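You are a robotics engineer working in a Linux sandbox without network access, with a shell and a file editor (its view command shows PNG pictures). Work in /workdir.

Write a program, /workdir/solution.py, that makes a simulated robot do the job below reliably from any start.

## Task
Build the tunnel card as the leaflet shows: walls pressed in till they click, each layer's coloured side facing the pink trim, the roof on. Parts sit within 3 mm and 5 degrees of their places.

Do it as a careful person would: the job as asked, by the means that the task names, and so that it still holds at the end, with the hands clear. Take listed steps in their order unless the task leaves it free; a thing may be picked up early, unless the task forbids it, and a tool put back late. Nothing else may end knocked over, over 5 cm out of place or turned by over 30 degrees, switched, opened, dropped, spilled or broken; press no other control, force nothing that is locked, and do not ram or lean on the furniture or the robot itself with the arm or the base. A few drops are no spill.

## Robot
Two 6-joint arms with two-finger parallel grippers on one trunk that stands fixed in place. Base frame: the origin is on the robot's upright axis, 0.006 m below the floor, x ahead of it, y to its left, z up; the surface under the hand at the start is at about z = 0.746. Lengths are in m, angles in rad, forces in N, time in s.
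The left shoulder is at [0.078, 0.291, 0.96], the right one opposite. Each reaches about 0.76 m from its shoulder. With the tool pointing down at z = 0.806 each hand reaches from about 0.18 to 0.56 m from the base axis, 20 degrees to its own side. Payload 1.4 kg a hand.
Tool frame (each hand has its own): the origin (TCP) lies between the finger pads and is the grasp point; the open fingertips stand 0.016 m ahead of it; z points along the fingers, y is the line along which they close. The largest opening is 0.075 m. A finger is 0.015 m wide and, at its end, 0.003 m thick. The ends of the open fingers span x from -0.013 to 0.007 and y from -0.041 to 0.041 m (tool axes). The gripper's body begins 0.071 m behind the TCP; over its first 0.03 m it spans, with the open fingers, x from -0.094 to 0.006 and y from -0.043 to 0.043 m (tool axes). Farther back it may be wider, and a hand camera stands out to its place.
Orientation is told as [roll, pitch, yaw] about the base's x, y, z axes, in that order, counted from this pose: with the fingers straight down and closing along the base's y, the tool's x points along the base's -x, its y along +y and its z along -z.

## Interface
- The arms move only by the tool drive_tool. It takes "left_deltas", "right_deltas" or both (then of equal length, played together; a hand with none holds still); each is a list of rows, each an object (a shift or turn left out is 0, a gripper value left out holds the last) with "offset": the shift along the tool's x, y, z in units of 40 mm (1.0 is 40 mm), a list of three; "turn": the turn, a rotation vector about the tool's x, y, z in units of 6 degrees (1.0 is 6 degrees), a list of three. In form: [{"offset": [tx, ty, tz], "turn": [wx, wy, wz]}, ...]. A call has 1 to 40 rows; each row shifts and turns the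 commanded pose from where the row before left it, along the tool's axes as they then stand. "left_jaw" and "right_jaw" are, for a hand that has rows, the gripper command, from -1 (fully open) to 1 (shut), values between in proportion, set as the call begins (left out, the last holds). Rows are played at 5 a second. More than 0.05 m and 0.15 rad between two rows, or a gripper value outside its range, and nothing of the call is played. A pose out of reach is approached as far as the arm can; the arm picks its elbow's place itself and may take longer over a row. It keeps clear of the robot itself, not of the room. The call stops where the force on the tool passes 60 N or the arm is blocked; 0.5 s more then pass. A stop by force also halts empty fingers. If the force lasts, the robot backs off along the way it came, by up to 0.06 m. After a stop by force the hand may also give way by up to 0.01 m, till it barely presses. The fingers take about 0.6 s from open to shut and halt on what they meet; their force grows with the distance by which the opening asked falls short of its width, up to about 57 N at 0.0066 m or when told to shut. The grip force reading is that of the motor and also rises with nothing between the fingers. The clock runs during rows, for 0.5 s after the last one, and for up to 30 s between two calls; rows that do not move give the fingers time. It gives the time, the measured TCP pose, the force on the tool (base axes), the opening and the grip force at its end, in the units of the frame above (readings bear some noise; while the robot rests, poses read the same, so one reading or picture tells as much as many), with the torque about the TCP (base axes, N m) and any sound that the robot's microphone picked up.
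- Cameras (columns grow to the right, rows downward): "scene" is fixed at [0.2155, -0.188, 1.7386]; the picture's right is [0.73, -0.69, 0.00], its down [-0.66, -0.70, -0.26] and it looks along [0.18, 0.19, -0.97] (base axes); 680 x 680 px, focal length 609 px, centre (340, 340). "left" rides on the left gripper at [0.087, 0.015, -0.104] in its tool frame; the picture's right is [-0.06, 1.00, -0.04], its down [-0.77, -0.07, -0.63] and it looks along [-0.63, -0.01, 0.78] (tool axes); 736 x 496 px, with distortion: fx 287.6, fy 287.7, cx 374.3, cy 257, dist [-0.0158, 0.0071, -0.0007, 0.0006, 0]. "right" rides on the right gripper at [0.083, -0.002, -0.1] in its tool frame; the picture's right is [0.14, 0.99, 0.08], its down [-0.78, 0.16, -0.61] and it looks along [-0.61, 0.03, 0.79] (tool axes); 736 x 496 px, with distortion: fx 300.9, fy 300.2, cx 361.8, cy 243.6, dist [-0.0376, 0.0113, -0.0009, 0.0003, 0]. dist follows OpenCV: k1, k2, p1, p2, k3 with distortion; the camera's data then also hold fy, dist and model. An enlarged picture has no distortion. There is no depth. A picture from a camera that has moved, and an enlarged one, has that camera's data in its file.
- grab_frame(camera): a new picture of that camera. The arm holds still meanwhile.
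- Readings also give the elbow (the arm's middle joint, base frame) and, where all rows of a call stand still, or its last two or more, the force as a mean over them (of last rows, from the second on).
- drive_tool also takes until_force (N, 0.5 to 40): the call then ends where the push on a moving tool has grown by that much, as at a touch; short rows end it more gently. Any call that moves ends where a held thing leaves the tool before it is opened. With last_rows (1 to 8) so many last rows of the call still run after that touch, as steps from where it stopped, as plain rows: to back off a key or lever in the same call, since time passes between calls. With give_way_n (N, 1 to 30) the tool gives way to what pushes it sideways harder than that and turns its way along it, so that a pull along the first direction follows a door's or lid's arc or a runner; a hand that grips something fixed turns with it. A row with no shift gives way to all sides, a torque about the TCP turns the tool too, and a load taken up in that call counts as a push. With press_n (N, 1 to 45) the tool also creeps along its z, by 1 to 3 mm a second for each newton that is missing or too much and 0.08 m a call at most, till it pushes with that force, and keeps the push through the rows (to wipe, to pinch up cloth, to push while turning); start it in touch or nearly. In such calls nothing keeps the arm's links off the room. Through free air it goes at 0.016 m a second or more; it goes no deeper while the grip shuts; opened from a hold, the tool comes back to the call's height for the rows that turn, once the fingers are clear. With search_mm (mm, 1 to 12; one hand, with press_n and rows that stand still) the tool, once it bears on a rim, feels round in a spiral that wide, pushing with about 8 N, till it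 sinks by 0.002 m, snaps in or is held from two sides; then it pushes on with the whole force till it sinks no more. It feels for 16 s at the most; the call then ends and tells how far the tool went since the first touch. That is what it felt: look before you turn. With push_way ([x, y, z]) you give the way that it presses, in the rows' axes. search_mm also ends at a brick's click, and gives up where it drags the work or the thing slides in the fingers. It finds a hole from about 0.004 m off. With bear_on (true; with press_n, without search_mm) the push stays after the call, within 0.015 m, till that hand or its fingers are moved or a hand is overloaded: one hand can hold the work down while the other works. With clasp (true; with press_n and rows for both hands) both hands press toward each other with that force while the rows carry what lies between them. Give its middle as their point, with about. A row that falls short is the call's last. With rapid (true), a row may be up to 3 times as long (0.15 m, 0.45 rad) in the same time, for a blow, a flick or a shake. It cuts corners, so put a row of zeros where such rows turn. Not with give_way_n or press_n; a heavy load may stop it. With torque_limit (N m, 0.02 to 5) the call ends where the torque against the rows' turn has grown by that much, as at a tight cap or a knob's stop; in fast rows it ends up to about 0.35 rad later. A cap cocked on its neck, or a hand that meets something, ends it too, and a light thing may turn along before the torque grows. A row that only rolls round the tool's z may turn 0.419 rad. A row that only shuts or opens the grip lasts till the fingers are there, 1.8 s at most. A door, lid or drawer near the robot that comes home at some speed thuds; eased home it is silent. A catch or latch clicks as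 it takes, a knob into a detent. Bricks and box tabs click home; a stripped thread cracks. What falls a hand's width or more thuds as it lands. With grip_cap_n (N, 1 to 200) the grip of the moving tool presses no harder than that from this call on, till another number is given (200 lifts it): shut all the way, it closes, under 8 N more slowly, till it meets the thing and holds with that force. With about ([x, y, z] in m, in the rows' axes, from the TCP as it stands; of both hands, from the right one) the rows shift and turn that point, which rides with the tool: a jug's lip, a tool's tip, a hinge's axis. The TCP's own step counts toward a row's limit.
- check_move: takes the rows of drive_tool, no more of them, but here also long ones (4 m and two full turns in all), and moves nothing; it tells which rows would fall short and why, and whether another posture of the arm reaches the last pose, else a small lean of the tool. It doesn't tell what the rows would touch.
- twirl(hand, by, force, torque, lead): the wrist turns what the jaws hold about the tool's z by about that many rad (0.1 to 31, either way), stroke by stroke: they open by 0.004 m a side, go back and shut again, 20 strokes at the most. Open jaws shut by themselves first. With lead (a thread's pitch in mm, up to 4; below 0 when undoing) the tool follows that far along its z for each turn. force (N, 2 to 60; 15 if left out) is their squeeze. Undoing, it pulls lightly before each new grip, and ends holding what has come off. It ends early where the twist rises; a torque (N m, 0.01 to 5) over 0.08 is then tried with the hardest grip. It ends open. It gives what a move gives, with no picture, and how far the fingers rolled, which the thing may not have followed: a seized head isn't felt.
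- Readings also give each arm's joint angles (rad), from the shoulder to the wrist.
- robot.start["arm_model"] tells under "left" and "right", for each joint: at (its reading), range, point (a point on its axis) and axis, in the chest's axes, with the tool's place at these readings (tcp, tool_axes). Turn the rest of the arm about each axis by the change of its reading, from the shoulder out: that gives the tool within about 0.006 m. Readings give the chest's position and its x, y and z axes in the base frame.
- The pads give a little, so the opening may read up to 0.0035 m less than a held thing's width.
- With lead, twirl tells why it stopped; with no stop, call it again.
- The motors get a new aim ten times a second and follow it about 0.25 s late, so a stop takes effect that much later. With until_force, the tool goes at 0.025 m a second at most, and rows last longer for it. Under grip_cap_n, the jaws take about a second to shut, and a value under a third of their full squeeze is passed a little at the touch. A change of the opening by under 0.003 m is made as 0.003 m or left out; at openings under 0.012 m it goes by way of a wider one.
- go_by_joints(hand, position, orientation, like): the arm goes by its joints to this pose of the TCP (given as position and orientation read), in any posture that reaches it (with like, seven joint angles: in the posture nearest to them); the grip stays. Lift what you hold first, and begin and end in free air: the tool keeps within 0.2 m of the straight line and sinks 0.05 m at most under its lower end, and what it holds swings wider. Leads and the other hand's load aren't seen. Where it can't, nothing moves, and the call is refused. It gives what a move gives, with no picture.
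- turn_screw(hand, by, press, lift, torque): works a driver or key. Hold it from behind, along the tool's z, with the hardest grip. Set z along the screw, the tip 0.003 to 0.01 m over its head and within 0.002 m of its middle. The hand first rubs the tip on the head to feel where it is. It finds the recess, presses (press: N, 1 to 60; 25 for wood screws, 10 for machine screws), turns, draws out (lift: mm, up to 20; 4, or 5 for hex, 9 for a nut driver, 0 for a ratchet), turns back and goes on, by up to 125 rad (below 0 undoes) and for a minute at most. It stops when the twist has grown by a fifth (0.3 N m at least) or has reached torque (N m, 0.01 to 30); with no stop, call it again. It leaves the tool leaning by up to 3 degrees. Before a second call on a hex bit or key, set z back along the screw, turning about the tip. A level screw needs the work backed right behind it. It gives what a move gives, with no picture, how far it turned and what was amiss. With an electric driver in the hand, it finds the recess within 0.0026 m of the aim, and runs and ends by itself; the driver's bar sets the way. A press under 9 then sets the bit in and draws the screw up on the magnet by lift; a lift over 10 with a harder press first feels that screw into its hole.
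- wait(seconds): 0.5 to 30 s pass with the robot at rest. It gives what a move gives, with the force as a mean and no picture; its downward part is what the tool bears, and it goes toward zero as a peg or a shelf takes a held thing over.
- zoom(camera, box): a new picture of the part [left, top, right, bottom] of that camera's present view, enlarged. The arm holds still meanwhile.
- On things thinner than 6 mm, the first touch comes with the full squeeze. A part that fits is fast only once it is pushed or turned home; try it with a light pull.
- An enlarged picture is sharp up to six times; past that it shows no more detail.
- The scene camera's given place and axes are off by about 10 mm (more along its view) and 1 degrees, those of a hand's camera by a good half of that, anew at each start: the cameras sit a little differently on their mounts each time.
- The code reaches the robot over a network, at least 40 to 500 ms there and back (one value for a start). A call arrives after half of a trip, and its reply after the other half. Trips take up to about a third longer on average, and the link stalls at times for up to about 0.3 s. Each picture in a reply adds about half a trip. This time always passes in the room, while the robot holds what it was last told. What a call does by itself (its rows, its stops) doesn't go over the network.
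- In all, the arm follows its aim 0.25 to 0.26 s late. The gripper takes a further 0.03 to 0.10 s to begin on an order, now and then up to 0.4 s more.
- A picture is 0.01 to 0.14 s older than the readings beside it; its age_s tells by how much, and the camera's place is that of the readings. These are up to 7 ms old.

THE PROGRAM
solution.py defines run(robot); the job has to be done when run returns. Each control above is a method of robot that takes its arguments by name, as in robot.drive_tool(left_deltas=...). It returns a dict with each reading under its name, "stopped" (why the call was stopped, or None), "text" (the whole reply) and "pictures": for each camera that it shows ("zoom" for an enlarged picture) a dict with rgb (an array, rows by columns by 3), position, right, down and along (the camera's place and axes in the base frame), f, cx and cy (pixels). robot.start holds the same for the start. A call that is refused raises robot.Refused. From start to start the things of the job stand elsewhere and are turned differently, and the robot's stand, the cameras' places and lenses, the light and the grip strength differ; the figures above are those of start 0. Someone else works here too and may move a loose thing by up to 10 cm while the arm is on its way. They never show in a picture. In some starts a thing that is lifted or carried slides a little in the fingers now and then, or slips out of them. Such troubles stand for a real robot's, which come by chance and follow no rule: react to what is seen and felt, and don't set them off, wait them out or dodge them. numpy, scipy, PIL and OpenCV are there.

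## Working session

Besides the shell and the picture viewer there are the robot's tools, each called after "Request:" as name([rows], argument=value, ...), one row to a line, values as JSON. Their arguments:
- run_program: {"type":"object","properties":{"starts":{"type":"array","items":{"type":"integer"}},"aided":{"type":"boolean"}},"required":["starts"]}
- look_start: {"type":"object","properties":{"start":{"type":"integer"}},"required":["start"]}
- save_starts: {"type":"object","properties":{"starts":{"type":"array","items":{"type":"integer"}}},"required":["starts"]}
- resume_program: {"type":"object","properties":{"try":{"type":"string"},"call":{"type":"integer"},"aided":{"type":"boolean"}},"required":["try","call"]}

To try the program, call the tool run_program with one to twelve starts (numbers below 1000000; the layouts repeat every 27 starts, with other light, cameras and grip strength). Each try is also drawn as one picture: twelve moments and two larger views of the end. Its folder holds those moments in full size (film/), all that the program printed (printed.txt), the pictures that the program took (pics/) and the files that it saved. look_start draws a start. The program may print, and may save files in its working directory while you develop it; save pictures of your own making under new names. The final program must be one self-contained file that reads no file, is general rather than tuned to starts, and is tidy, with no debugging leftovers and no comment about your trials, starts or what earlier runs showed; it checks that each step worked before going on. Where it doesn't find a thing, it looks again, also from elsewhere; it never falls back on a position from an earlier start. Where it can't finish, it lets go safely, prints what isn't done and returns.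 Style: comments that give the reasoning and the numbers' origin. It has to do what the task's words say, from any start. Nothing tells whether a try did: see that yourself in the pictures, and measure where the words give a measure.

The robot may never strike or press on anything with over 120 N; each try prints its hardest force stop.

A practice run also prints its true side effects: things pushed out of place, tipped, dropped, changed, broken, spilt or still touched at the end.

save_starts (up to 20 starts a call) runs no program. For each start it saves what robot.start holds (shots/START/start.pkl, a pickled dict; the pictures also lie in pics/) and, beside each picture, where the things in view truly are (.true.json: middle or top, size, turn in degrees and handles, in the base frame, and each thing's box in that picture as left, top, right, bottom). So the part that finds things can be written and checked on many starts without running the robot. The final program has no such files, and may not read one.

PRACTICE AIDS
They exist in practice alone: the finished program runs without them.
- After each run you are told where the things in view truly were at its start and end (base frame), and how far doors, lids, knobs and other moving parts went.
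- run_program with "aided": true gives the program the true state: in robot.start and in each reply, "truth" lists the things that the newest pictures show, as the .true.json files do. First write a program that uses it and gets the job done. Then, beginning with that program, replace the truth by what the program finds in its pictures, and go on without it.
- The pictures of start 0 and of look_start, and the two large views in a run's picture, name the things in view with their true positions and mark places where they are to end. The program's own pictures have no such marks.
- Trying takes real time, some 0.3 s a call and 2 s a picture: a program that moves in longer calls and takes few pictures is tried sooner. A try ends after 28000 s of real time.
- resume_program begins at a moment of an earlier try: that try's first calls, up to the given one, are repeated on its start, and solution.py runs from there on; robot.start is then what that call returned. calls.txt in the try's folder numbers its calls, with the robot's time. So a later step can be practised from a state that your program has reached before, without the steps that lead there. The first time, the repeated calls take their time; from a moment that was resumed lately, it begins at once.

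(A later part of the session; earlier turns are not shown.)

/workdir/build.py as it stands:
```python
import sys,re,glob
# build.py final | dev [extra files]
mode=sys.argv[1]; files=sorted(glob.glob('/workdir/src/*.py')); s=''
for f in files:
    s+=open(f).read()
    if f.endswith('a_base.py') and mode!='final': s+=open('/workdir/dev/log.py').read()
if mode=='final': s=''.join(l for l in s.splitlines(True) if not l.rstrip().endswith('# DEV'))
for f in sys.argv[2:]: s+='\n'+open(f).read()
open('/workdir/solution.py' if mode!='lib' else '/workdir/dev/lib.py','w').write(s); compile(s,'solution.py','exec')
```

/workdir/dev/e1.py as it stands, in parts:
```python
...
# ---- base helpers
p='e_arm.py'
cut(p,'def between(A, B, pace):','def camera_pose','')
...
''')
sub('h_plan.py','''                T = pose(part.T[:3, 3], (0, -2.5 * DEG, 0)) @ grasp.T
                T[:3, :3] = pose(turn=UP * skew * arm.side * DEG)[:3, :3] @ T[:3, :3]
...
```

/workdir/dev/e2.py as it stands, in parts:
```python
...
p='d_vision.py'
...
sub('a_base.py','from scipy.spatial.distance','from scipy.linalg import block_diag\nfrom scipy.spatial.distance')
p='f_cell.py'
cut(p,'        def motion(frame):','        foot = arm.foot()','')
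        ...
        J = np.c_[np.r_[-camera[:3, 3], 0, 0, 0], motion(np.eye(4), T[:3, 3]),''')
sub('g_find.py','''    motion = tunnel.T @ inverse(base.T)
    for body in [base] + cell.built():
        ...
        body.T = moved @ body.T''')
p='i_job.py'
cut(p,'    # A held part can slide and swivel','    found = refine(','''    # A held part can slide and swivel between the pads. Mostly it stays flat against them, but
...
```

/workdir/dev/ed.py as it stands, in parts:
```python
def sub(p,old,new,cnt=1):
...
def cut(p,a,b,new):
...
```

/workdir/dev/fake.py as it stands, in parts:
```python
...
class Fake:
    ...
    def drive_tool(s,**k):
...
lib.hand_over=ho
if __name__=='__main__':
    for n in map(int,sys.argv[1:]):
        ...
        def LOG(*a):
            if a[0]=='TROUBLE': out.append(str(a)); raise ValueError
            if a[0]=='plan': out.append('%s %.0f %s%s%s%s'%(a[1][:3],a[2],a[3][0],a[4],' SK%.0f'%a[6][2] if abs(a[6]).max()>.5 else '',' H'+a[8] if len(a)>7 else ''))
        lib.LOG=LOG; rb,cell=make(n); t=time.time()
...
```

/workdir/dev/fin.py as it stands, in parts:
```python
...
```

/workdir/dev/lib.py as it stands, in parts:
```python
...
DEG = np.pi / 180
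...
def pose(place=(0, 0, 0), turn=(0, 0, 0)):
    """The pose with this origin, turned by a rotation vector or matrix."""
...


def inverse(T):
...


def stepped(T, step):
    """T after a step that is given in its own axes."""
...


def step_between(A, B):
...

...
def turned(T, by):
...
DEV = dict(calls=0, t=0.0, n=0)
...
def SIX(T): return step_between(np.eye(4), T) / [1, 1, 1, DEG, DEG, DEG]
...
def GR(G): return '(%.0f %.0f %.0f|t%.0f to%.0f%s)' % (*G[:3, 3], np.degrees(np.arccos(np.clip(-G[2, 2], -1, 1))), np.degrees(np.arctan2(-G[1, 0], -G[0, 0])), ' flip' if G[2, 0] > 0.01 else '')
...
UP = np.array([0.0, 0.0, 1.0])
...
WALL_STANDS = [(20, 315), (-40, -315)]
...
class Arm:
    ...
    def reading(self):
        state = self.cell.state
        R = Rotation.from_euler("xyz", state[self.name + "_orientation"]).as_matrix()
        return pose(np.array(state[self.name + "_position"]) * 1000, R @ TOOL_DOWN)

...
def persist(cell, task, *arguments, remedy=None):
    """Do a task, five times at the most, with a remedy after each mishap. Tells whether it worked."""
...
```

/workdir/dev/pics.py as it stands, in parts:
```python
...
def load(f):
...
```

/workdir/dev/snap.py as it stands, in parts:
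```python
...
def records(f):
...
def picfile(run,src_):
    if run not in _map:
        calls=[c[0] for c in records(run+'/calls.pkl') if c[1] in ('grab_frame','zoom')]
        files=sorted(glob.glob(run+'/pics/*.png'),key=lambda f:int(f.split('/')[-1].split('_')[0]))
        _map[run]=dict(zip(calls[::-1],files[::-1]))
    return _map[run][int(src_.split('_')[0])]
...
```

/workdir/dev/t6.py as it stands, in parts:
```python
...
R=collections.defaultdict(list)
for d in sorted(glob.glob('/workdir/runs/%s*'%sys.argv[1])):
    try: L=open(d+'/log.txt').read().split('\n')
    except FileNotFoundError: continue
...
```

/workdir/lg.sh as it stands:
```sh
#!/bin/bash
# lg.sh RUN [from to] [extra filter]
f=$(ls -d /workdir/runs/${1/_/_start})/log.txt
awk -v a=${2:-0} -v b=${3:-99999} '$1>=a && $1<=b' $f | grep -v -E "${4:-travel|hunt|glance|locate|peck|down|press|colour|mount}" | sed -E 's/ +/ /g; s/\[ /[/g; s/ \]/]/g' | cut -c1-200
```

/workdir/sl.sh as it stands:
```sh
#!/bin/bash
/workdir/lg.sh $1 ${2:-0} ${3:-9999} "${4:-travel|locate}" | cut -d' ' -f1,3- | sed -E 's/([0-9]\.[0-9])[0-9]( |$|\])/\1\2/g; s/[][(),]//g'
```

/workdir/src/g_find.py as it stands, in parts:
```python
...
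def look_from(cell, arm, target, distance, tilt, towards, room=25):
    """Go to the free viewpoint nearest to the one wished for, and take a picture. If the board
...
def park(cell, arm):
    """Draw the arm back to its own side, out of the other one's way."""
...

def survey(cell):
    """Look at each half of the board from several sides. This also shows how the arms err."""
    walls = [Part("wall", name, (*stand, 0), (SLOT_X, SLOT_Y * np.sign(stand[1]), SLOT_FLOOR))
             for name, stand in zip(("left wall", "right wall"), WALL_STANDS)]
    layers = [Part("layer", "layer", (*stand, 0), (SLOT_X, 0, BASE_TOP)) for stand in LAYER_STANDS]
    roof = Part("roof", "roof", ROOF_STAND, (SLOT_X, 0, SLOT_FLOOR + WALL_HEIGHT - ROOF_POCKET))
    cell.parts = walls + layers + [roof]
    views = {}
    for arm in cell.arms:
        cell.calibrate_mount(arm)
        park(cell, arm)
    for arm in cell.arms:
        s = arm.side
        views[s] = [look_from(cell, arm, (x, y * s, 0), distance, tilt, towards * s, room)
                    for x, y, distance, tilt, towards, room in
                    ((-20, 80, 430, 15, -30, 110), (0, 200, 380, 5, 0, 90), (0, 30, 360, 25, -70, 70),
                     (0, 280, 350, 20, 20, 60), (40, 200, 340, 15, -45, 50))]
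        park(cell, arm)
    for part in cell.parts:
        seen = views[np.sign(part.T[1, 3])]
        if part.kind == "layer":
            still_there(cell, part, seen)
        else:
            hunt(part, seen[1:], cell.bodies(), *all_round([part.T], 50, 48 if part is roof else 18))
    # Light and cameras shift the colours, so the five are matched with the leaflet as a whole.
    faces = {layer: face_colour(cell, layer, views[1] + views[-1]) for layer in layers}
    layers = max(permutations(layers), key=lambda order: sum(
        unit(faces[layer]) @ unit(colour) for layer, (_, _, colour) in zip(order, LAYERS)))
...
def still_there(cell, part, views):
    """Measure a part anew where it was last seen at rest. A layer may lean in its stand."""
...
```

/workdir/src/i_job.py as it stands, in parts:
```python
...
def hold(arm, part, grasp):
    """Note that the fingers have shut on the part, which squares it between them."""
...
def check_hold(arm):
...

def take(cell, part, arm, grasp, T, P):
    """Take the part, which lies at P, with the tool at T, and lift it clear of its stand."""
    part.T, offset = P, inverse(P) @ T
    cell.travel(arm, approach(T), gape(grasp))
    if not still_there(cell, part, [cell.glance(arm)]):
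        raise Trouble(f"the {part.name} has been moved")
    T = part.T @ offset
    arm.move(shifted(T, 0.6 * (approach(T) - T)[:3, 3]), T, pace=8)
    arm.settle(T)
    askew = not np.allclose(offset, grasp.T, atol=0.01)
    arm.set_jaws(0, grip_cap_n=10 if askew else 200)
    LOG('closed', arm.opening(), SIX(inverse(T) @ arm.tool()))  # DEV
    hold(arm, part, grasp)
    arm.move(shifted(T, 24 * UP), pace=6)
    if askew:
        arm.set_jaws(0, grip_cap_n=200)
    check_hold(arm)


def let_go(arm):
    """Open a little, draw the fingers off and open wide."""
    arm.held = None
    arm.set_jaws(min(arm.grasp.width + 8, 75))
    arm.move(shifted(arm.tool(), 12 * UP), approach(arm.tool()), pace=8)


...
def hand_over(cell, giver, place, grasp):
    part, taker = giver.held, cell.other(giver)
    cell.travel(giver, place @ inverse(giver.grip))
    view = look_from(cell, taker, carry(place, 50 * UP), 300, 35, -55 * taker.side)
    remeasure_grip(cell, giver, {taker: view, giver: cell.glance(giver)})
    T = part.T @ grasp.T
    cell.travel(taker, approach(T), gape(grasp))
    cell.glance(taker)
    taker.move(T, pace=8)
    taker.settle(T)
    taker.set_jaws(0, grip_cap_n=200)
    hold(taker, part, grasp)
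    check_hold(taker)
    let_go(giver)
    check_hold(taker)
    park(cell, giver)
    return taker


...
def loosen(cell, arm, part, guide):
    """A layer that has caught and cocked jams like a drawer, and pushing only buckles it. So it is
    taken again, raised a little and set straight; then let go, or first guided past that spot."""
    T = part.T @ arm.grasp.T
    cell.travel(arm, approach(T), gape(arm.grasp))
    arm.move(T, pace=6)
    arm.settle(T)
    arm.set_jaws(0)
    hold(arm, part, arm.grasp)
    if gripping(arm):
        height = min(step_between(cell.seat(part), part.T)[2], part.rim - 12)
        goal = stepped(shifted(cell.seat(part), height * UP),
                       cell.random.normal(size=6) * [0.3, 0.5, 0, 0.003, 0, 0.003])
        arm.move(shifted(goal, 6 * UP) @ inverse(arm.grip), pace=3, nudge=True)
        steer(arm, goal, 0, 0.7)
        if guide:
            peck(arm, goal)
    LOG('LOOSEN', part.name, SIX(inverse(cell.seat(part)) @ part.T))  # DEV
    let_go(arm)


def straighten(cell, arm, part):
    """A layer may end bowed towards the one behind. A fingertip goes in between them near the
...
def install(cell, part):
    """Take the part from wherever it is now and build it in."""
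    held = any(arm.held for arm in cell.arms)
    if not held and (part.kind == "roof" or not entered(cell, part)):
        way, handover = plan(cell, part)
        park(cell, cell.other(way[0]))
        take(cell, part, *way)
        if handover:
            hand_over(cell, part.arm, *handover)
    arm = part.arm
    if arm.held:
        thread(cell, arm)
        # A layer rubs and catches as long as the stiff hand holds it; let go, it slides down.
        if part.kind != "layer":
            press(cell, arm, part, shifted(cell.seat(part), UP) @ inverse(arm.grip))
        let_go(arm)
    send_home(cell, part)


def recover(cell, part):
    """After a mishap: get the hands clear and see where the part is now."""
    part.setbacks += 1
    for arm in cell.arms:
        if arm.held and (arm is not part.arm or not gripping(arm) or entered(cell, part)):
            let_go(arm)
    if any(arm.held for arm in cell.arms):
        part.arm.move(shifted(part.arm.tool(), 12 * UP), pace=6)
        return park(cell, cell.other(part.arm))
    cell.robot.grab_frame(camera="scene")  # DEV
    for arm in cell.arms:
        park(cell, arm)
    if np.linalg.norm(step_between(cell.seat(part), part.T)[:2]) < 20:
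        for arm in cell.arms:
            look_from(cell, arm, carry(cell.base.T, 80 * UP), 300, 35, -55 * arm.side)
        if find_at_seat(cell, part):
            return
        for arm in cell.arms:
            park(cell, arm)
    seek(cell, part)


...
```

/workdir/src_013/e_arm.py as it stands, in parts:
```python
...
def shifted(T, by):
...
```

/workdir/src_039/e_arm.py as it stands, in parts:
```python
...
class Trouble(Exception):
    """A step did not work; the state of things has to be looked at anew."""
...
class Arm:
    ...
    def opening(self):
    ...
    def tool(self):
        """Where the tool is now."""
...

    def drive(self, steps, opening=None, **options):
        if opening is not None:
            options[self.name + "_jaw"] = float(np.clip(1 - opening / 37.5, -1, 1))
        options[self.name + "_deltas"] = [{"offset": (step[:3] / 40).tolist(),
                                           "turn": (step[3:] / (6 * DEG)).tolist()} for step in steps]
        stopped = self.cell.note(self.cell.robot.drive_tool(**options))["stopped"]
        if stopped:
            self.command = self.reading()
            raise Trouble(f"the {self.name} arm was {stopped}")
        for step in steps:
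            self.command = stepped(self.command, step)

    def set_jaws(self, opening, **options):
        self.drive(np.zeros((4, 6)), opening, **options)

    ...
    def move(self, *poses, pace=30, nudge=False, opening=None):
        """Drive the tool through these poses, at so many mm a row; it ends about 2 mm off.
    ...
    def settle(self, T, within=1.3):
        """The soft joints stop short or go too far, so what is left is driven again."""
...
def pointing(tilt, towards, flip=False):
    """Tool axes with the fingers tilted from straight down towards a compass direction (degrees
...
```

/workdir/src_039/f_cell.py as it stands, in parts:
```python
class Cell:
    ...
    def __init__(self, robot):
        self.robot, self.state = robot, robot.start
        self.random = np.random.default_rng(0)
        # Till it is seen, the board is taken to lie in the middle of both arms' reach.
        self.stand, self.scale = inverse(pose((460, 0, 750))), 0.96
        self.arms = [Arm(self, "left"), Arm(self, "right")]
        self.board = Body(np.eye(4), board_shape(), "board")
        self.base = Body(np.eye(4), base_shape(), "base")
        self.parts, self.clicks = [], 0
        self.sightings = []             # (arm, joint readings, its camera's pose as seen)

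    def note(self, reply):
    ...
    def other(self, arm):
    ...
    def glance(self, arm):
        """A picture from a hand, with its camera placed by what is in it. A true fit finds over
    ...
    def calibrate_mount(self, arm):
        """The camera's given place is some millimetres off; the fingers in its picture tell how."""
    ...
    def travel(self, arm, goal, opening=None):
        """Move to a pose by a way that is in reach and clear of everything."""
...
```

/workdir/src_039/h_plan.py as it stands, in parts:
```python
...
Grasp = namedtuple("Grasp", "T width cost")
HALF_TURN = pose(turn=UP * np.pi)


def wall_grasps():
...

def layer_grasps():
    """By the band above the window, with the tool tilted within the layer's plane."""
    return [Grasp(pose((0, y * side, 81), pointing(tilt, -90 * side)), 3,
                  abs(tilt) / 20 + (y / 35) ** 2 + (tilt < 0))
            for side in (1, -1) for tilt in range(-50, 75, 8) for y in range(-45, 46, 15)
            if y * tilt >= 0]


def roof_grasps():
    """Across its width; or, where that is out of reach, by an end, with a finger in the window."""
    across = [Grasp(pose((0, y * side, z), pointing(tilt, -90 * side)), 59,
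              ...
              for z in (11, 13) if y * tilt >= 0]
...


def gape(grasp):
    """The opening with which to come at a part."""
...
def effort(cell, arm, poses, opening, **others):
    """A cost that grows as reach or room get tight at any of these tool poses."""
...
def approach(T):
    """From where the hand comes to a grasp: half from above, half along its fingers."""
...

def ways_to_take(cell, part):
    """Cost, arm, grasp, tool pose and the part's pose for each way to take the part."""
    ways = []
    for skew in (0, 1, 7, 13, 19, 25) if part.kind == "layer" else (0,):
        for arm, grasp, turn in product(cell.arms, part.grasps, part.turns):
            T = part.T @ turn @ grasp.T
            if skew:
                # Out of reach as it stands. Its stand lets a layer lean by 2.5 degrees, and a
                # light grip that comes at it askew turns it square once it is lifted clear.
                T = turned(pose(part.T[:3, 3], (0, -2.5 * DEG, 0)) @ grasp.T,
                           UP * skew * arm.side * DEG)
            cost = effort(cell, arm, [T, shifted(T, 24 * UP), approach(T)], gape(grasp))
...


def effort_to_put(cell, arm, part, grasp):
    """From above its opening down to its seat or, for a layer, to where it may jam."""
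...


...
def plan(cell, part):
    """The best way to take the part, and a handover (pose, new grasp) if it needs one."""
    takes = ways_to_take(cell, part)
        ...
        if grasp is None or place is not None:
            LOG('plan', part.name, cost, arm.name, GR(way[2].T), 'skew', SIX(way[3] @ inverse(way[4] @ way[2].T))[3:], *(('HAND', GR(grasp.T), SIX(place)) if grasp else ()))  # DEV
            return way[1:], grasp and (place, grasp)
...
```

View /workdir/runs/044_start26/film.png

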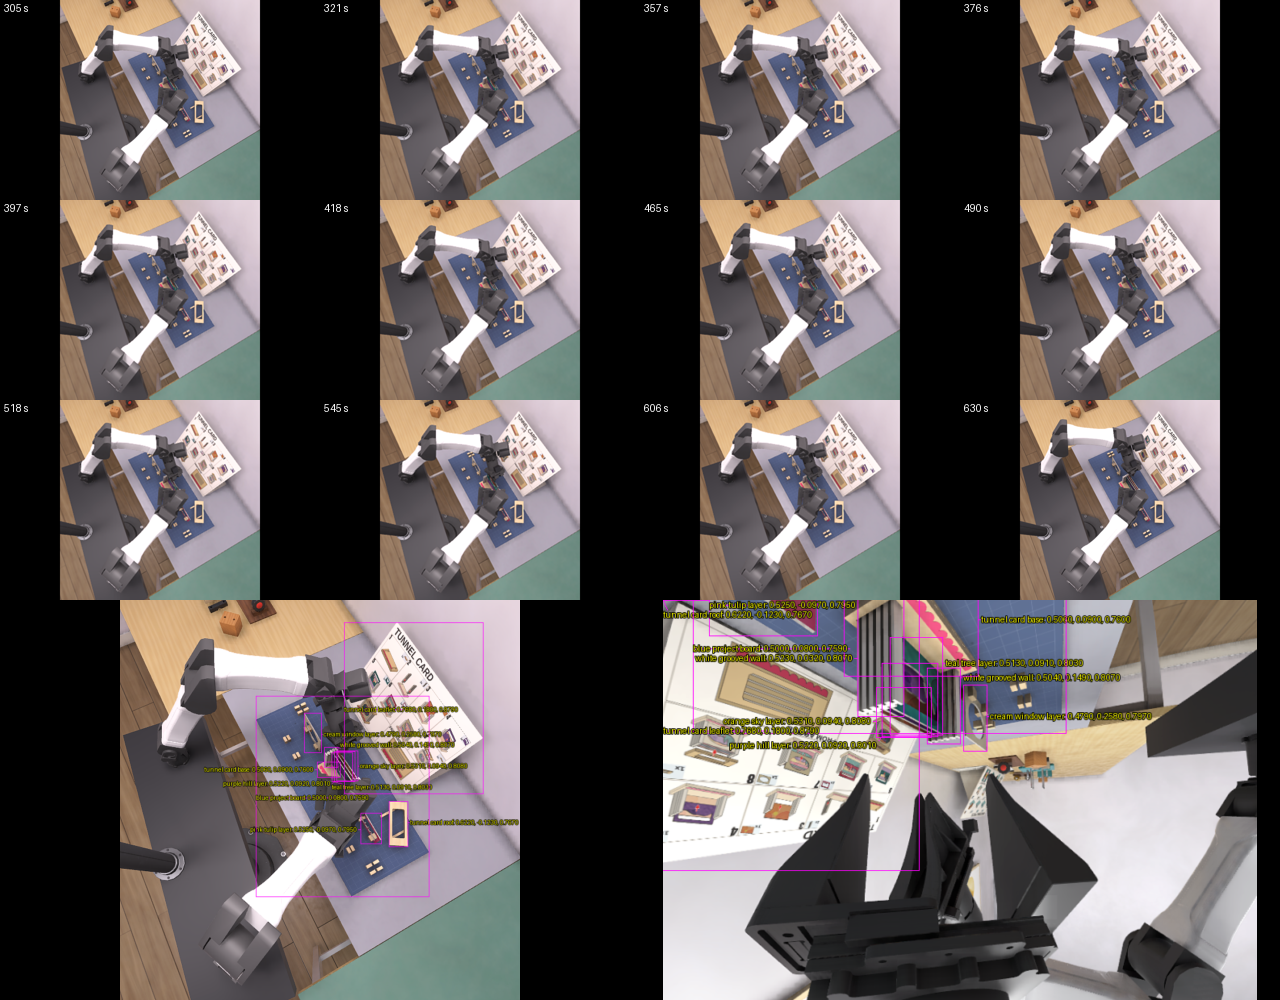

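```bash
cd /workdir; ls runs/044_start26 runs/044_start26/film; python3 -c "
import json,glob
f=glob.glob('shots/0/pics/*scene*.true.json')[0]; d=json.load(open(f)); print(type(d), d.keys() if isinstance(d,dict) else len(d)); print(json.dumps(d)[:1500])"
```

```text
runs/044_start26:
calls.pkl
calls.txt
film
film.png
log.txt
pics
printed.txt
snaps.pkl
solution.py
states.pkl

runs/044_start26/film:
00_305s.png
01_321s.png
02_357s.png
03_376s.png
04_397s.png
05_418s.png
06_465s.png
07_490s.png
08_518s.png
09_545s.png
10_606s.png
11_630s.png
<class 'dict'> dict_keys(['time_s', 'things'])
{"time_s": 0.0, "things": [{"name": "orange sky layer", "centre": [0.38, -0.215, 0.797], "size": [0.118, 0.003, 0.088], "yaw": -94.0, "tilt": 2, "foot_top_z": [0.753, 0.841], "box": [406, 401, 470, 470]}, {"name": "purple hill layer", "centre": [0.57, 0.143, 0.79], "size": [0.118, 0.003, 0.088], "yaw": -94.0, "tilt": 0, "foot_top_z": [0.736, 0.845], "box": [339, 164, 387, 238]}, {"name": "teal tree layer", "centre": [0.4, 0.155, 0.793], "size": [0.118, 0.003, 0.088], "yaw": -94.0, "tilt": 0, "foot_top_z": [0.74, 0.845], "box": [268, 247, 306, 298]}, {"name": "pink tulip layer", "centre": [0.461, -0.22, 0.796], "size": [0.118, 0.003, 0.088], "yaw": -94.0, "tilt": 0, "foot_top_z": [0.747, 0.845], "box": [445, 367, 511, 436]}, {"name": "cream window layer", "centre": [0.483, 0.149, 0.798], "size": [0.118, 0.003, 0.088], "yaw": -94.0, "tilt": 1, "foot_top_z": [0.747, 0.85], "box": [297, 195, 345, 268]}, {"name": "tunnel card roof", "centre": [0.549, -0.272, 0.767], "size": [0.146, 0.057, 0.012], "yaw": 83.0, "tilt": 0, "foot_top_z": [0.762, 0.773], "box": [489, 344, 580, 440]}, {"name": "white grooved wall", "centre": [0.511, 0.269, 0.805], "size": [0.012, 0.049, 0.102], "yaw": 86.0, "tilt": 0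, "foot_top_z": [0.754, 0.856], "box": [274, 185, 291, 199]}, {"name": "white grooved wall", "centre": [0.409, -0.339, 0.805], "size": [0.012, 0.049, 0.102], "yaw": 86.0, "tilt": 0, "foot_top_z": [0.754, 0.856], "box": [489, 469, 537, 499]}, {"name": "tunnel card base", "centre": [0.472, -0.
```

```bash
cd /workdir/dev; export OMP_NUM_THREADS=1; cat > t8.py <<'E'
from snap import *
from lib import *
for run in sorted(glob.glob('/workdir/runs/%s*'%sys.argv[1])):
    C={c[0]:c for c in records(run+'/calls.pkl')}; out=[]; name=''
    for l in open(run+'/log.txt'):
        w=l.replace('[',' ').replace(']',' ').split()
        if len(w)>3 and w[2]=='plan': name=w[3][:2]
        if len(w)>3 and w[2]=='closed':
            n=int(w[0]); k=C[n+1][2]; h='left' if 'left_deltas' in k else 'right'; a,b=C[n][3],C[n+1][3]
            out.append('%s y%.1f up%.0f F%.0f'%(name,float(w[5]),1000*(b[h+'_position'][2]-a[h+'_position'][2]),b[h+'_force'][2]))
    print(run[-2:],' | '.join(out))
E
python3 t8.py 039
```

```text
22 le y0.5 up22 F-3 | ri y0.2 up22 F-3 | or y-0.1 up24 F-2 | pu y-0.6 up19 F-1 | te y-1.0 up21 F-2 | pi y0.8 up22 F-1 | cr y-1.6 up21 F-0 | ro y0.7 up22 F-1
23 le y1.1 up21 F-3 | ri y-0.6 up20 F-3 | or y-0.5 up21 F-1 | pu y-1.2 up23 F-2 | te y1.0 up21 F-3
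24 le y-0.6 up22 F-4 | ri y0.5 up21 F-4 | or y0.4 up24 F-3 | pu y0.8 up4 F-11
25 le y-0.1 up25 F-2 | ri y-0.2 up24 F-3 | or y0.7 up23 F-3 | pu y1.9 up19 F-2 | te y-0.7 up22 F-1 | pi y-0.4 up22 F-3 | cr y-0.6 up23 F-2 | ro y0.5 up22 F-4
26 le y0.4 up22 F-2 | ri y-0.1 up21 F-3 | or y0.6 up19 F-3 | pu y-0.3 up21 F-1 | te y-0.0 up20 F-3 | pi y0.1 up22 F-2 | cr y0.1 up20 F-3 | ro y-1.7 up20 F-3
37 le y0.3 up21 F-1 | ri y-0.3 up22 F-2 | or y0.5 up20 F-3 | pu y-0.3 up21 F-4 | te y-0.1 up20 F-2 | pi y0.7 up19 F-2 | cr y-0.4 up20 F-2 | ro y1.2 up20 F-2
39 le y-0.2 up21 F-2 | ri y-0.3 up20 F-3 | or y-0.9 up22 F-3 | pu y-0.2 up21 F-3 | te y-0.3 up19 F-3 | pi y0.6 up22 F-2 | cr y-0.3 up22 F-4 | ro y-0.8 up20 F-2
40 le y0.9 up22 F-3 | ri y0.2 up21 F-3 | or y-0.3 up22 F-2 | pu y-0.4 up20 F-2 | te y-0.1 up20 F-2 | pi y-0.1 up23 F-3 | cr y0.3 up20 F-3 | ro y1.7 up21 F-2
41 le y-0.5 up21 F-4 | ri y-0.4 up21 F-3 | or y0.6 up22 F-3 | pu y-1.1 up21 F-4 | te y-1.4 up20 F-3
42 le y0.4 up23 F-2 | ri y-1.0 up21 F-1 | or y-0.1 up20 F-4 | pu y0.6 up20 F-2 | te y-0.9 up17 F-1 | pi y-0.8 up19 F-3 | cr y-0.6 up21 F-4 | ro y0.7 up18 F-3
43 le y-0.2 up22 F-4 | ri y0.9 up22 F-3 | or y1.2 up23 F-2 | pu y-0.6 up4 F-10
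46 le y0.8 up23 F-2 | ri y-0.4 up23 F-3 | or y-0.3 up22 F-3 | pu y-0.3 up23 F-3 | te y-0.3 up21 F-2 | pi y-0.8 up21 F-3 | cr y-1.0 up24 F-3 | ro y0.9 up21 F-2
```

```bash
cd /workdir/dev; export OMP_NUM_THREADS=1; cat > e.py <<'E'
from ed import *
cut('h_plan.py','def layer_grasps','def roof_grasps','''def layer_grasps():
    """By the band above the window, with the tool tilted within the layer's plane."""
    return [Grasp(pose((0, y * side, 81), pointing(tilt, -90 * side)), 3,
                  abs(tilt) / 20 + (y / 35) ** 2 + (tilt < 0) + (y * tilt < 0))
            for side in (1, -1) for tilt in range(-38, 75, 8) for y in range(-51, 52, 17)]


''')
cut('h_plan.py','def ways_to_take','def effort_to_put','''def ways_to_take(cell, part):
    """Cost, arm, grasp and the part's pose for each way to take the part."""
    ways = []
    for arm, grasp, turn in product(cell.arms, part.grasps, part.turns):
        T = part.T @ turn @ grasp.T
        cost = effort(cell, arm, [T, shifted(T, LIFT * UP), approach(T)], gape(grasp))
        ways.append((cost, arm, grasp, part.T @ turn))
    return [way for way in ways if way[0] < np.inf]


''')
sub('h_plan.py','HALF_TURN = pose(turn=UP * np.pi)\n','HALF_TURN = pose(turn=UP * np.pi)\nLIFT = 28       # takes a part out of its stand, which is 18 high, even if the arm trails\n')
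sub('h_plan.py','"""The best way to take the part, and a handover (pose, new grasp) if it needs one."""','"""The least cost, that way to take the part, and a handover (pose, new grasp) if needed."""')
cut('h_plan.py',"            LOG('plan'",None,'''            LOG('plan', part.name, cost, arm.name, GR(way[2].T), *(('HAND', GR(grasp.T), SIX(place)) if grasp else ()))  # DEV
            return cost, way[1:], grasp and (place, grasp)
    return np.inf, None, None
''')
cut('i_job.py','def take(','def let_go','''def close_in(arm, T):
    """From the approach, bring the open fingers round a thing and shut them."""
    arm.move(shifted(T, 0.6 * (approach(T) - T)[:3, 3]), T, pace=8)
    arm.settle(T)
    if abs(step_between(T, arm.tool())[1]) > 3:
        arm.move(approach(T), pace=8)
        raise Trouble(f"the {arm.name} hand does not get to its grasp")
    arm.set_jaws(0)
    LOG('closed', arm.opening(), SIX(inverse(T) @ arm.tool()))  # DEV


def take(cell, part, arm, grasp, P):
    """Take the part, which lies at P, and lift it clear of its stand."""
    part.T = P
    cell.travel(arm, approach(P @ grasp.T), gape(grasp))
    if not still_there(cell, part, [cell.glance(arm)]):
        raise Trouble(f"the {part.name} has been moved")
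    T = part.T @ grasp.T
    close_in(arm, T)
    hold(arm, part, grasp)
    arm.move(shifted(T, LIFT * UP), pace=6)
    # The board is loose, and would be dragged along by a part that has jammed in it.
    if (arm.tool() - T)[2, 3] < LIFT / 2:
        arm.move(T, pace=6)
        let_go(arm)
        raise Trouble(f"the {part.name} sticks in its stand")
    check_hold(arm)


def draw_nearer(cell, arm):
    """Draw the arm's end of the board nearer by the empty stand of its wall. With 40 mm there,
    no corner of the board goes as far as 5 cm."""
    x, y = WALL_STANDS[cell.arms.index(arm)]
    T = min((pose((x - 13.5, y, 21), pointing(tilt, 0)) for tilt in range(0, 50, 10)),
            key=lambda T: effort(cell, arm, [T, approach(T)], 53) + T[2, 2] * 5)
    park(cell, cell.other(arm))
    cell.travel(arm, approach(T), 53)
    cell.glance(arm)
    close_in(arm, T)
    cell.drawn = True
    # The wrist gives by centimetres before the board slides, so the pull grows bit by bit.
    for _ in range(15):
        step = step_between(arm.tool(), shifted(T, (-40, 0, 0)))
        if (T - arm.tool())[0, 3] < 36:
            arm.move(stepped(arm.tool(), step * min(12 / np.linalg.norm(step), 1)), pace=5, nudge=True)
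            LOG('  draw', SIX(inverse(T) @ arm.tool()), cell.state[arm.name + '_force'], arm.opening())  # DEV
    arm.move(arm.tool(), pace=5)
    arm.set_jaws(53)
    # Pulled by one end, a board turns about a point that lies 0.4 of the way to the other.
    pivot = pose((0, -150 * arm.side, 0))
    turn = UP * (arm.tool() - T)[0, 3] / (y - pivot[1, 3])
    arm.move(shifted(arm.tool(), 30 * UP), shifted(arm.tool(), 60 * UP), pace=8)
    cell.stand = turned(pivot, turn) @ inverse(pivot) @ cell.stand
    look_around(cell)


''')
sub('i_job.py','''    taker.move(T, pace=8)
    taker.settle(T)
    taker.set_jaws(0, grip_cap_n=200)
''','''    close_in(taker, T)
''')
sub('i_job.py','''    arm.move(T, pace=6)
    arm.settle(T)
    arm.set_jaws(0)
''','''    close_in(arm, T)
''')
sub('i_job.py','''        way, handover = plan(cell, part)
''','''        cost, way, handover = plan(cell, part)
        # So high a cost means that the arm would be within 8 mm of its full stretch.
        if cost > 11 - part.setbacks and part.T[0, 3] > 50 and part.kind != "wall" and not cell.drawn:
            draw_nearer(cell, cell.arms[int(part.T[1, 3] < 0)])
            cost, way, handover = plan(cell, part)
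        if way is None:
            raise Trouble(f"the {part.name} can't be taken where it is")
''')
sub('f_cell.py','''        self.sightings = []     ''','''        self.drawn = False              # whether the board has been drawn nearer
        self.sightings = []     ''')
sub('e_arm.py','''    def set_jaws(self, opening, **options):
        self.drive(np.zeros((4, 6)), opening, **options)''','''    def set_jaws(self, opening):
        self.drive(np.zeros((4, 6)), opening)''')
sub('e_arm.py','''    def drive(self, steps, opening=None, **options):
        if opening is not None:
            options[self.name + "_jaw"] = float(np.clip(1 - opening / 37.5, -1, 1))
        options[self.name + "_deltas"] = [{"offset": (step[:3] / 40).tolist(),
                                           "turn": (step[3:] / (6 * DEG)).tolist()} for step in steps]
        stopped = self.cell.note(self.cell.robot.drive_tool(**options))["stopped"]''','''    def drive(self, steps, opening=None):
        call = {self.name + "_deltas": [{"offset": (step[:3] / 40).tolist(),
                                         "turn": (step[3:] / (6 * DEG)).tolist()} for step in steps]}
        if opening is not None:
            call[self.name + "_jaw"] = float(np.clip(1 - opening / 37.5, -1, 1))
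        stopped = self.cell.note(self.cell.robot.drive_tool(**call))["stopped"]''')
cut('g_find.py','''    views = {}
    for arm in cell.arms:
        cell.calibrate_mount''','    for part in cell.parts:\n        seen','''    for arm in cell.arms:
        # Dark fingers may not stand out from what lies behind them; then from another place.
        if not cell.calibrate_mount(arm):
            park(cell, arm)
            cell.calibrate_mount(arm)
    views = look_around(cell)
''')
sub('g_find.py','''def survey(cell):
    """Look at each half of the board from several sides. This also shows how the arms err."""
''','''def look_around(cell):
    """Pictures of each half of the board from several sides. From these alone it is worked out
    where the board lies and how the arms err."""
    cell.sightings, views = [], {}
    for arm in cell.arms:
        park(cell, arm)
    for arm in cell.arms:
        s = arm.side
        views[s] = [look_from(cell, arm, (x, y * s, 0), distance, tilt, towards * s, room)
                    for x, y, distance, tilt, towards, room in
                    ((-20, 80, 430, 15, -30, 110), (0, 200, 380, 5, 0, 90), (0, 30, 360, 25, -70, 70),
                     (0, 280, 350, 20, 20, 60), (40, 200, 340, 15, -45, 50))]
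        park(cell, arm)
    return views


def survey(cell):
    """Find the board and the parts on it, and put these in the leaflet's order."""
''')
E
python3 e.py; python3 - <<'E'
s=open('fake.py').read()
s=s.replace("""a[4],' SK%.0f'%a[6][2] if abs(a[6]).max()>.5 else '',' H'+a[8] if len(a)>7 else ''))""","""a[4],'',' H'+a[6] if len(a)>5 else ''))""")
s=s.replace("if __name__","""_dn=lib.draw_nearer
def dn(cell,arm): cell.robot.width=31; return _dn(cell,arm)
lib.draw_nearer=dn
if __name__""")
open('fake.py','w').write(s)
E
python3 ../build.py lib; (python3 fake.py 14 16 18 24 0 1 2 3 4 5 6 7 8 9 > /tmp/a.txt & sleep 2; python3 fake.py 10 11 12 13 15 17 19 20 21 22 23 25 26 > /tmp/b.txt; wait); cat /tmp/a.txt /tmp/b.txt
```

```text
The tunnel card is built.
14 12s 185 lef 6 l(-2 t35); rig 4 r(-2 t15); ora 7 r(-17 t38 L flip); pur 7 l(17 t58 L); tea 5 r(0 t50 R); pin 6 r(0 t22 L flip); cre 5 l(0 t58 L); roo 8 r(0 13|t32 R)
The tunnel card is built.
16 11s 185 lef 7 l(-2 t45); rig 4 r(-2 t15); ora 7 r(-17 t38 L flip); pur 12 r(-34 t74 R); pur 11 r(-34 t74 R); tea 5 r(0 t50 R); pin 6 r(0 t22 L flip); cre 6 l(17 t66 L); roo 9 r(-20 13|t32 R)
The tunnel card is built.
18 11s 184 lef 4 l(-2 t15); rig 6 r(-2 t35); ora 5 l(0 t58 L); pur 6 l(0 t50 L); tea 4 l(0 t42 L); pin 11 r(34 t66 R); cre 4 l(0 t34 L); roo 17 r(-13 -62 18|t40)
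The tunnel card is built.
24 10s 184 lef 5 l(-2 t25); rig 4 r(-2 t20); ora 6 r(0 t58 R); pur 26 r(-51 t74 R) H(0 t66 L); pur 10 l(-17 t58 L); tea 5 l(0 t50 L); pin 5 r(0 t50 R); cre 5 l(0 t50 L); roo 7 r(-40 11|t40 R)
The tunnel card is built.
0 9s 160 lef 4 l(-2 t20); rig 3 r(-2 t10); ora 5 r(0 t42 R); pur 10 r(-34 t66 R); tea 5 r(0 t42 R); pin 4 r(0 t34 R); cre 5 l(0 t50 L); roo 7 r(0 11|t48 R)
The tunnel card is built.
1 10s 161 lef 3 l(-2 t5); rig 3 r(-2 t5); ora 4 r(0 t34 R); pur 4 l(0 t34 L); tea 4 l(0 t26 L); pin 4 r(0 t26 R); cre 4 l(0 t26 L); roo 6 r(0 13|t32 R)
The tunnel card is built.
2 10s 160 lef 4 l(-2 t10); rig 3 r(-2 t0); ora 4 r(0 t34 R); pur 5 l(0 t50 L); tea 4 r(0 t34 R); pin 4 r(0 t26 R); cre 4 l(0 t34 L); roo 6 r(-20 13|t8 R)
The tunnel card is built.
3 10s 160 lef 4 l(-2 t15); rig 3 r(-2 t5); ora 5 r(0 t22 L flip); pur 5 l(0 t50 L); tea 4 r(0 t34 R); pin 4 r(0 t26 R); cre 4 l(0 t42 L); roo 8 r(-20 13|t0 R)
The tunnel card is built.
4 11s 160 lef 3 l(-2 t5); rig 2 r(-2 t0); ora 3 r(0 t18 R); pur 5 l(0 t34 L); tea 4 r(0 t34 R); pin 3 r(0 t18 R); cre 4 l(0 t26 L); roo 6 r(-20 13|t0 R)
The tunnel card is built.
5 10s 160 lef 4 l(-2 t15); rig 3 r(-2 t0); ora 4 r(0 t18 R); pur 5 l(0 t50 L); tea 4 r(0 t26 R); pin 4 r(0 t18 R); cre 4 l(0 t42 L); roo 5 r(0 13|t0 R)
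The tunnel card is built.
6 10s 160 lef 4 l(-2 t15); rig 3 r(-2 t5); ora 4 r(0 t34 R); pur 7 l(0 t50 L); tea 4 r(0 t42 R); pin 4 r(0 t26 R); cre 4 l(0 t42 L); roo 6 r(0 11|t48 R)
The tunnel card is built.
7 11s 160 lef 6 l(-2 t35); rig 2 r(-2 t0); ora 4 r(0 t18 R); pur 5 r(0 t58 R); tea 3 r(0 t18 R); pin 3 r(0 t10 R); cre 4 r(0 t26 R); roo 5 r(0 13|t0 R)
The tunnel card is built.
8 11s 160 lef 6 l(-2 t40); rig 3 r(-2 t10); ora 5 r(0 t22 L flip); pur 8 r(-17 t66 R); tea 4 r(0 t42 R); pin 5 r(0 t26 R); cre 6 l(17 t58 L); roo 8 r(-60 11|t48 R)
The tunnel card is built.
9 9s 160 lef 4 l(-2 t15); rig 5 r(-2 t25); ora 5 l(0 t58 L); pur 7 l(0 t50 L); tea 5 l(0 t50 L); pin 6 r(0 t50 R); cre 5 l(0 t42 L); roo 7 r(0 11|t48 R)
The tunnel card is built.
10 11s 160 lef 5 l(-2 t30); rig 3 r(-2 t5); ora 4 r(0 t14 L flip); pur 6 l(0 t58 L); tea 4 r(0 t34 R); pin 4 r(0 t18 R); cre 5 l(0 t50 L); roo 8 r(-20 13|t0 R)
The tunnel card is built.
11 12s 185 lef 3 l(-2 t10); rig 5 r(-2 t20); ora 5 l(0 t42 L); pur 7 l(0 t34 L); tea 4 l(0 t34 L); pin 5 r(0 t50 R); cre 4 l(0 t26 L); roo 16 r(-11 -62 18|t32); roo 9 r(-20 13|t24 R)
The tunnel card is built.
12 10s 160 lef 4 l(-2 t15); rig 3 r(-2 t5); ora 4 r(0 t34 R); pur 7 r(-17 t66 R); tea 4 r(0 t42 R); pin 4 r(0 t26 R); cre 5 l(0 t42 L); roo 6 r(0 11|t48 R)
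The tunnel card is built.
13 11s 160 lef 5 l(-2 t20); rig 2 r(-2 t0); ora 3 r(0 t10 R); pur 5 r(0 t42 R); tea 3 r(0 t18 R); pin 3 r(0 t10 R); cre 4 r(0 t26 R); roo 5 r(20 13|t0 R)
The tunnel card is built.
15 11s 161 lef 4 l(-2 t15); rig 3 r(-2 t0); ora 4 r(0 t26 R); pur 4 l(0 t42 L); tea 4 r(0 t26 R); pin 3 r(0 t18 R); cre 4 l(0 t34 L); roo 7 r(-20 13|t0 R)
The tunnel card is built.
17 10s 160 lef 3 l(-2 t0); rig 2 r(-2 t0); ora 3 r(0 t26 R); pur 4 l(0 t26 L); tea 4 l(0 t26 L); pin 3 r(0 t18 R); cre 3 l(0 t18 L); roo 6 r(-20 13|t0 R)
The tunnel card is built.
19 10s 161 lef 4 l(-2 t10); rig 3 r(-2 t5); ora 4 r(0 t34 R); pur 4 l(0 t42 L); tea 4 r(0 t34 R); pin 4 r(0 t18 R); cre 4 l(0 t34 L); roo 6 r(0 13|t32 R)
The tunnel card is built.
20 11s 184 lef 5 l(-2 t25); rig 4 r(-2 t10); ora 6 r(0 t30 L flip); pur 6 l(0 t58 L); tea 5 r(0 t50 R); pin 5 r(0 t22 L flip); cre 5 l(0 t50 L); roo 18 r(-16 -62 18|t48); roo 8 r(0 13|t24 R)
The tunnel card is built.
21 9s 161 lef 6 l(-2 t35); rig 3 r(-2 t5); ora 5 r(0 t14 L flip); pur 6 l(17 t66 L); tea 4 r(0 t26 R); pin 4 r(0 t18 R); cre 5 r(-17 t34 R); roo 6 r(0 13|t32 R)
The tunnel card is built.
22 11s 184 lef 6 l(-2 t35); rig 3 r(-2 t5); ora 5 r(0 t22 L flip); pur 7 l(0 t66 L); tea 4 r(0 t34 R); pin 4 r(0 t26 R); cre 5 l(0 t58 L); roo 18 r(-13 -62 18|t40); roo 6 r(-20 13|t0 R)
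The tunnel card is built.
23 10s 160 lef 3 l(-2 t0); rig 3 r(-2 t10); ora 4 l(0 t42 L); pur 4 l(0 t26 L); tea 4 l(0 t26 L); pin 4 r(0 t34 R); cre 3 l(0 t18 L); roo 7 r(0 11|t48 R)
The tunnel card is built.
25 10s 161 lef 4 l(-2 t10); rig 3 r(-2 t0); ora 4 r(0 t26 R); pur 5 l(0 t42 L); tea 4 r(0 t34 R); pin 4 r(0 t18 R); cre 4 l(0 t34 L); roo 6 r(-20 13|t16 R)
The tunnel card is built.
26 9s 160 lef 4 l(-2 t10); rig 6 r(-2 t30); ora 5 l(0 t50 L); pur 7 l(0 t42 L); tea 5 l(0 t34 L); pin 6 r(0 t66 R); cre 4 l(0 t34 L); roo 9 r(-40 11|t48 R)
```

```bash
cd /workdir/dev; export OMP_NUM_THREADS=1; ../sl.sh 039_24 138 147; cat > x1.py <<'E'
def trial(cell):
    part = next(p for p in cell.parts if not p.placed)
    persist(cell, install, part, remedy=recover)
E
python3 resume.py 039_24 144 x1.py
```

```text
138 watch orange layer 0.899 -0.5 -0.2 -7.4 -0.1 0.0 -0.0 slid 0.3 0.1 -0.1 -0. -0.3 0.2 base -0.8 0.3 0.1
138 IN orange layer 0
141 glance left 0.909 0.2 -0.6 0.3 -0.0 -0.0 0.0 0.993
142 glance right 0.876 0.4 -0.2 0.9 0.0 0.1 0.1 0.993
144 scan 0.9 0.8 0.8 0.4 0.4 0.3 0.4 0.2 0.4 0.3 0.5 0.5 0.5
144 PLACED orange layer 0.894 -0.2 -0.1 0.2 0.0 -0.1 0.0 base -0.8 0.1 0.2
144 plan purple layer 15.608 left 0 0 81|t62 to-90 skew 0.1 -2.4 6.9
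147 glance left 0.882 -0.2 0.4 -0.2 -0.0 -0.2 -0.0 0.993
```

Request:
resume_program(try="runs/039_start24", call=144, aided=true)

```text
start 24: the program ran to its end; ended at 305 s after 71 calls; force stops 0; side effects: none; picture: runs/046_start24/film.png
truly, at the start (base frame, m): orange sky layer middle [0.414, -0.203, 0.8], turned -93.0 degrees; purple hill layer middle [0.602, 0.166, 0.792], turned -93.0 degrees; teal tree layer middle [0.428, 0.174, 0.795], turned -93.0 degrees; pink tulip layer middle [0.5, -0.207, 0.799], turned -93.0 degrees; cream window layer middle [0.511, 0.17, 0.801], turned -93.0 degrees; tunnel card roof middle [0.596, -0.242, 0.769], turned -139.0 degrees; white grooved wall middle [0.538, 0.292, 0.807], turned 87.0 degrees; white grooved wall middle [0.462, -0.301, 0.807], turned -87.0 degrees; tunnel card base middle [0.506, -0.019, 0.761], turned -93.0 degrees; blue project board middle [0.504, -0.018, 0.76], turned -93.0 degrees
truly, at the end (base frame, m): orange sky layer middle [0.512, -0.017, 0.812], turned -90.0 degrees; purple hill layer middle [0.503, -0.016, 0.804], turned -90.0 degrees; teal tree layer middle [0.397, 0.172, 0.795], turned -90.0 degrees; pink tulip layer middle [0.489, -0.205, 0.799], turned -90.0 degrees; cream window layer middle [0.484, 0.171, 0.801], turned -90.0 degrees; tunnel card roof middle [0.586, -0.236, 0.769], turned -137.0 degrees; white grooved wall middle [0.492, 0.046, 0.811], turned 90.0 degrees; white grooved wall middle [0.493, -0.079, 0.811], turned -89.0 degrees; tunnel card base middle [0.485, -0.016, 0.761], turned -90.0 degrees; blue project board middle [0.483, -0.017, 0.76], turned -90.0 degrees; tunnel card leaflet middle [0.775, 0.02, 0.88],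 turned -92.0 degrees
```

```bash
cd /workdir; ./sl.sh 046_24 0 999 "locate|scan|travel|peck"
```

```text
147 glance left 0.838 1.4 -0.2 0.6 -0.0 -0.2 -0.2 0.993
150 closed 33.2 0.1 -0.1 0.4 -0.2 0.0 0.1
151 draw 2.1 0.8 -0.7 -0.1 -2.2 -0.2 10.1 -0.5 -0.8 33.2
152 draw 10.4 0.8 -3.9 -0.3 -2.2 -0.8 8.8 -1.3 0.2 33.2
153 draw 19.5 0.7 -7.2 -0.5 -1.6 -1.4 8.2 -1.2 -0.1 33.2
154 draw 34.0 1.0 -12.8 -0.9 -0.0 -2.2 -0.7 -0.7 -0.3 33.2
161 glance left 0.823 -5.7 5.2 6.9 0.1 1.0 -0.5 0.993
163 glance left 0.835 0.5 0.8 -1.8 -0.1 0.1 -0.5 0.969
165 glance left 0.919 -2.8 1.7 -0.8 0. -0.3 -0.0 0.958
167 glance left 0.895 -1.9 0.2 0.1 0.0 -0.3 -0.0 0.978
169 glance left 0.896 -1.0 1.0 1.6 -0.1 0.2 0.1 0.983
172 glance right 0.828 -0.8 3.3 -7.3 2.0 -0.6 0.8 0.988
174 glance right 0.871 0.3 1.0 -1.9 -0.1 0.1 0.1 0.988
176 glance right 0.901 -1.4 -1.5 -0.8 -0.0 -0.2 0.1 0.989
178 glance right 0.895 1.1 0.6 0.3 -0. 0.4 -0.2 0.987
180 glance right 0.913 0.3 0.5 1.0 -0.2 -0.0 0.2 0.988
181 plan purple layer 9.974 left 0 -34 81|t58 to-90
184 glance left 0.883 -0.1 0.1 -1.0 -0.2 0.2 -0.2 0.9
190 closed 2.4 2.2 -2.2 0.8 0.1 0.0 -0.5
194 glance right 0.886 -1.1 -0.4 -0.7 0.1 -0.3 -0.2 0.9
195 glance left 0.921 -0.2 0.2 0.4 0.0 -0.2 0.0 0.991
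195 watch purple layer 0.748 -0.0 -0.9 30.8 0.4 -1.0 -0.4 slid 0.9 0.4 1.4 0.2 -0.6 -0.3 base -0.7 0.4 0.2
198 watch purple layer 0.936 -0.7 -1.1 8.2 0.2 -0.2 0.3 slid 0.7 -0.9 -0.4 -0.2 -0.4 -0.2 base -0.4 0.9 0.4
209 watch purple layer 0.898 -0.4 0.1 -7.4 -0.0 0.1 -0.4 slid 1.0 -0.1 -0. 0.0 -0.6 -0.5 base -0.7 0.2 0.2
209 IN purple layer 0
212 glance left 0.843 0.5 -0.5 -0.3 -0.0 -0.0 0.0 0.9
213 glance right 0.895 0.4 -0.2 -0.0 -0.0 -0.0 -0.0 0.9
215 BOW purple layer 0.066
215 PLACED purple layer 0.9 0.2 0.4 -0.2 -0. 0. 0.1 base -0.9 0.2 0.1
```

```bash
cd /workdir/dev; export OMP_NUM_THREADS=1; cat > e.py <<'E'
from ed import *
sub('i_job.py','''    # Pulled by one end, a board turns about a point that lies 0.4 of the way to the other.
    pivot = pose((0, -150 * arm.side, 0))
    turn = UP * (arm.tool() - T)[0, 3] / (y - pivot[1, 3])
''','''    # Till it is seen again, the board is taken to have turned about its other end.
    pivot, turn = pose((0, -y, 0)), UP * (arm.tool() - T)[0, 3] / (2 * y)
''')
sub('i_job.py','''        if arm.held:
            persist(cell, set_down, arm)
''','''        if arm.held and not persist(cell, set_down, arm):
            persist(cell, lambda _: let_go(arm))
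''')
E
python3 e.py; cd ..; python3 build.py dev
```

```text
(no output)
```

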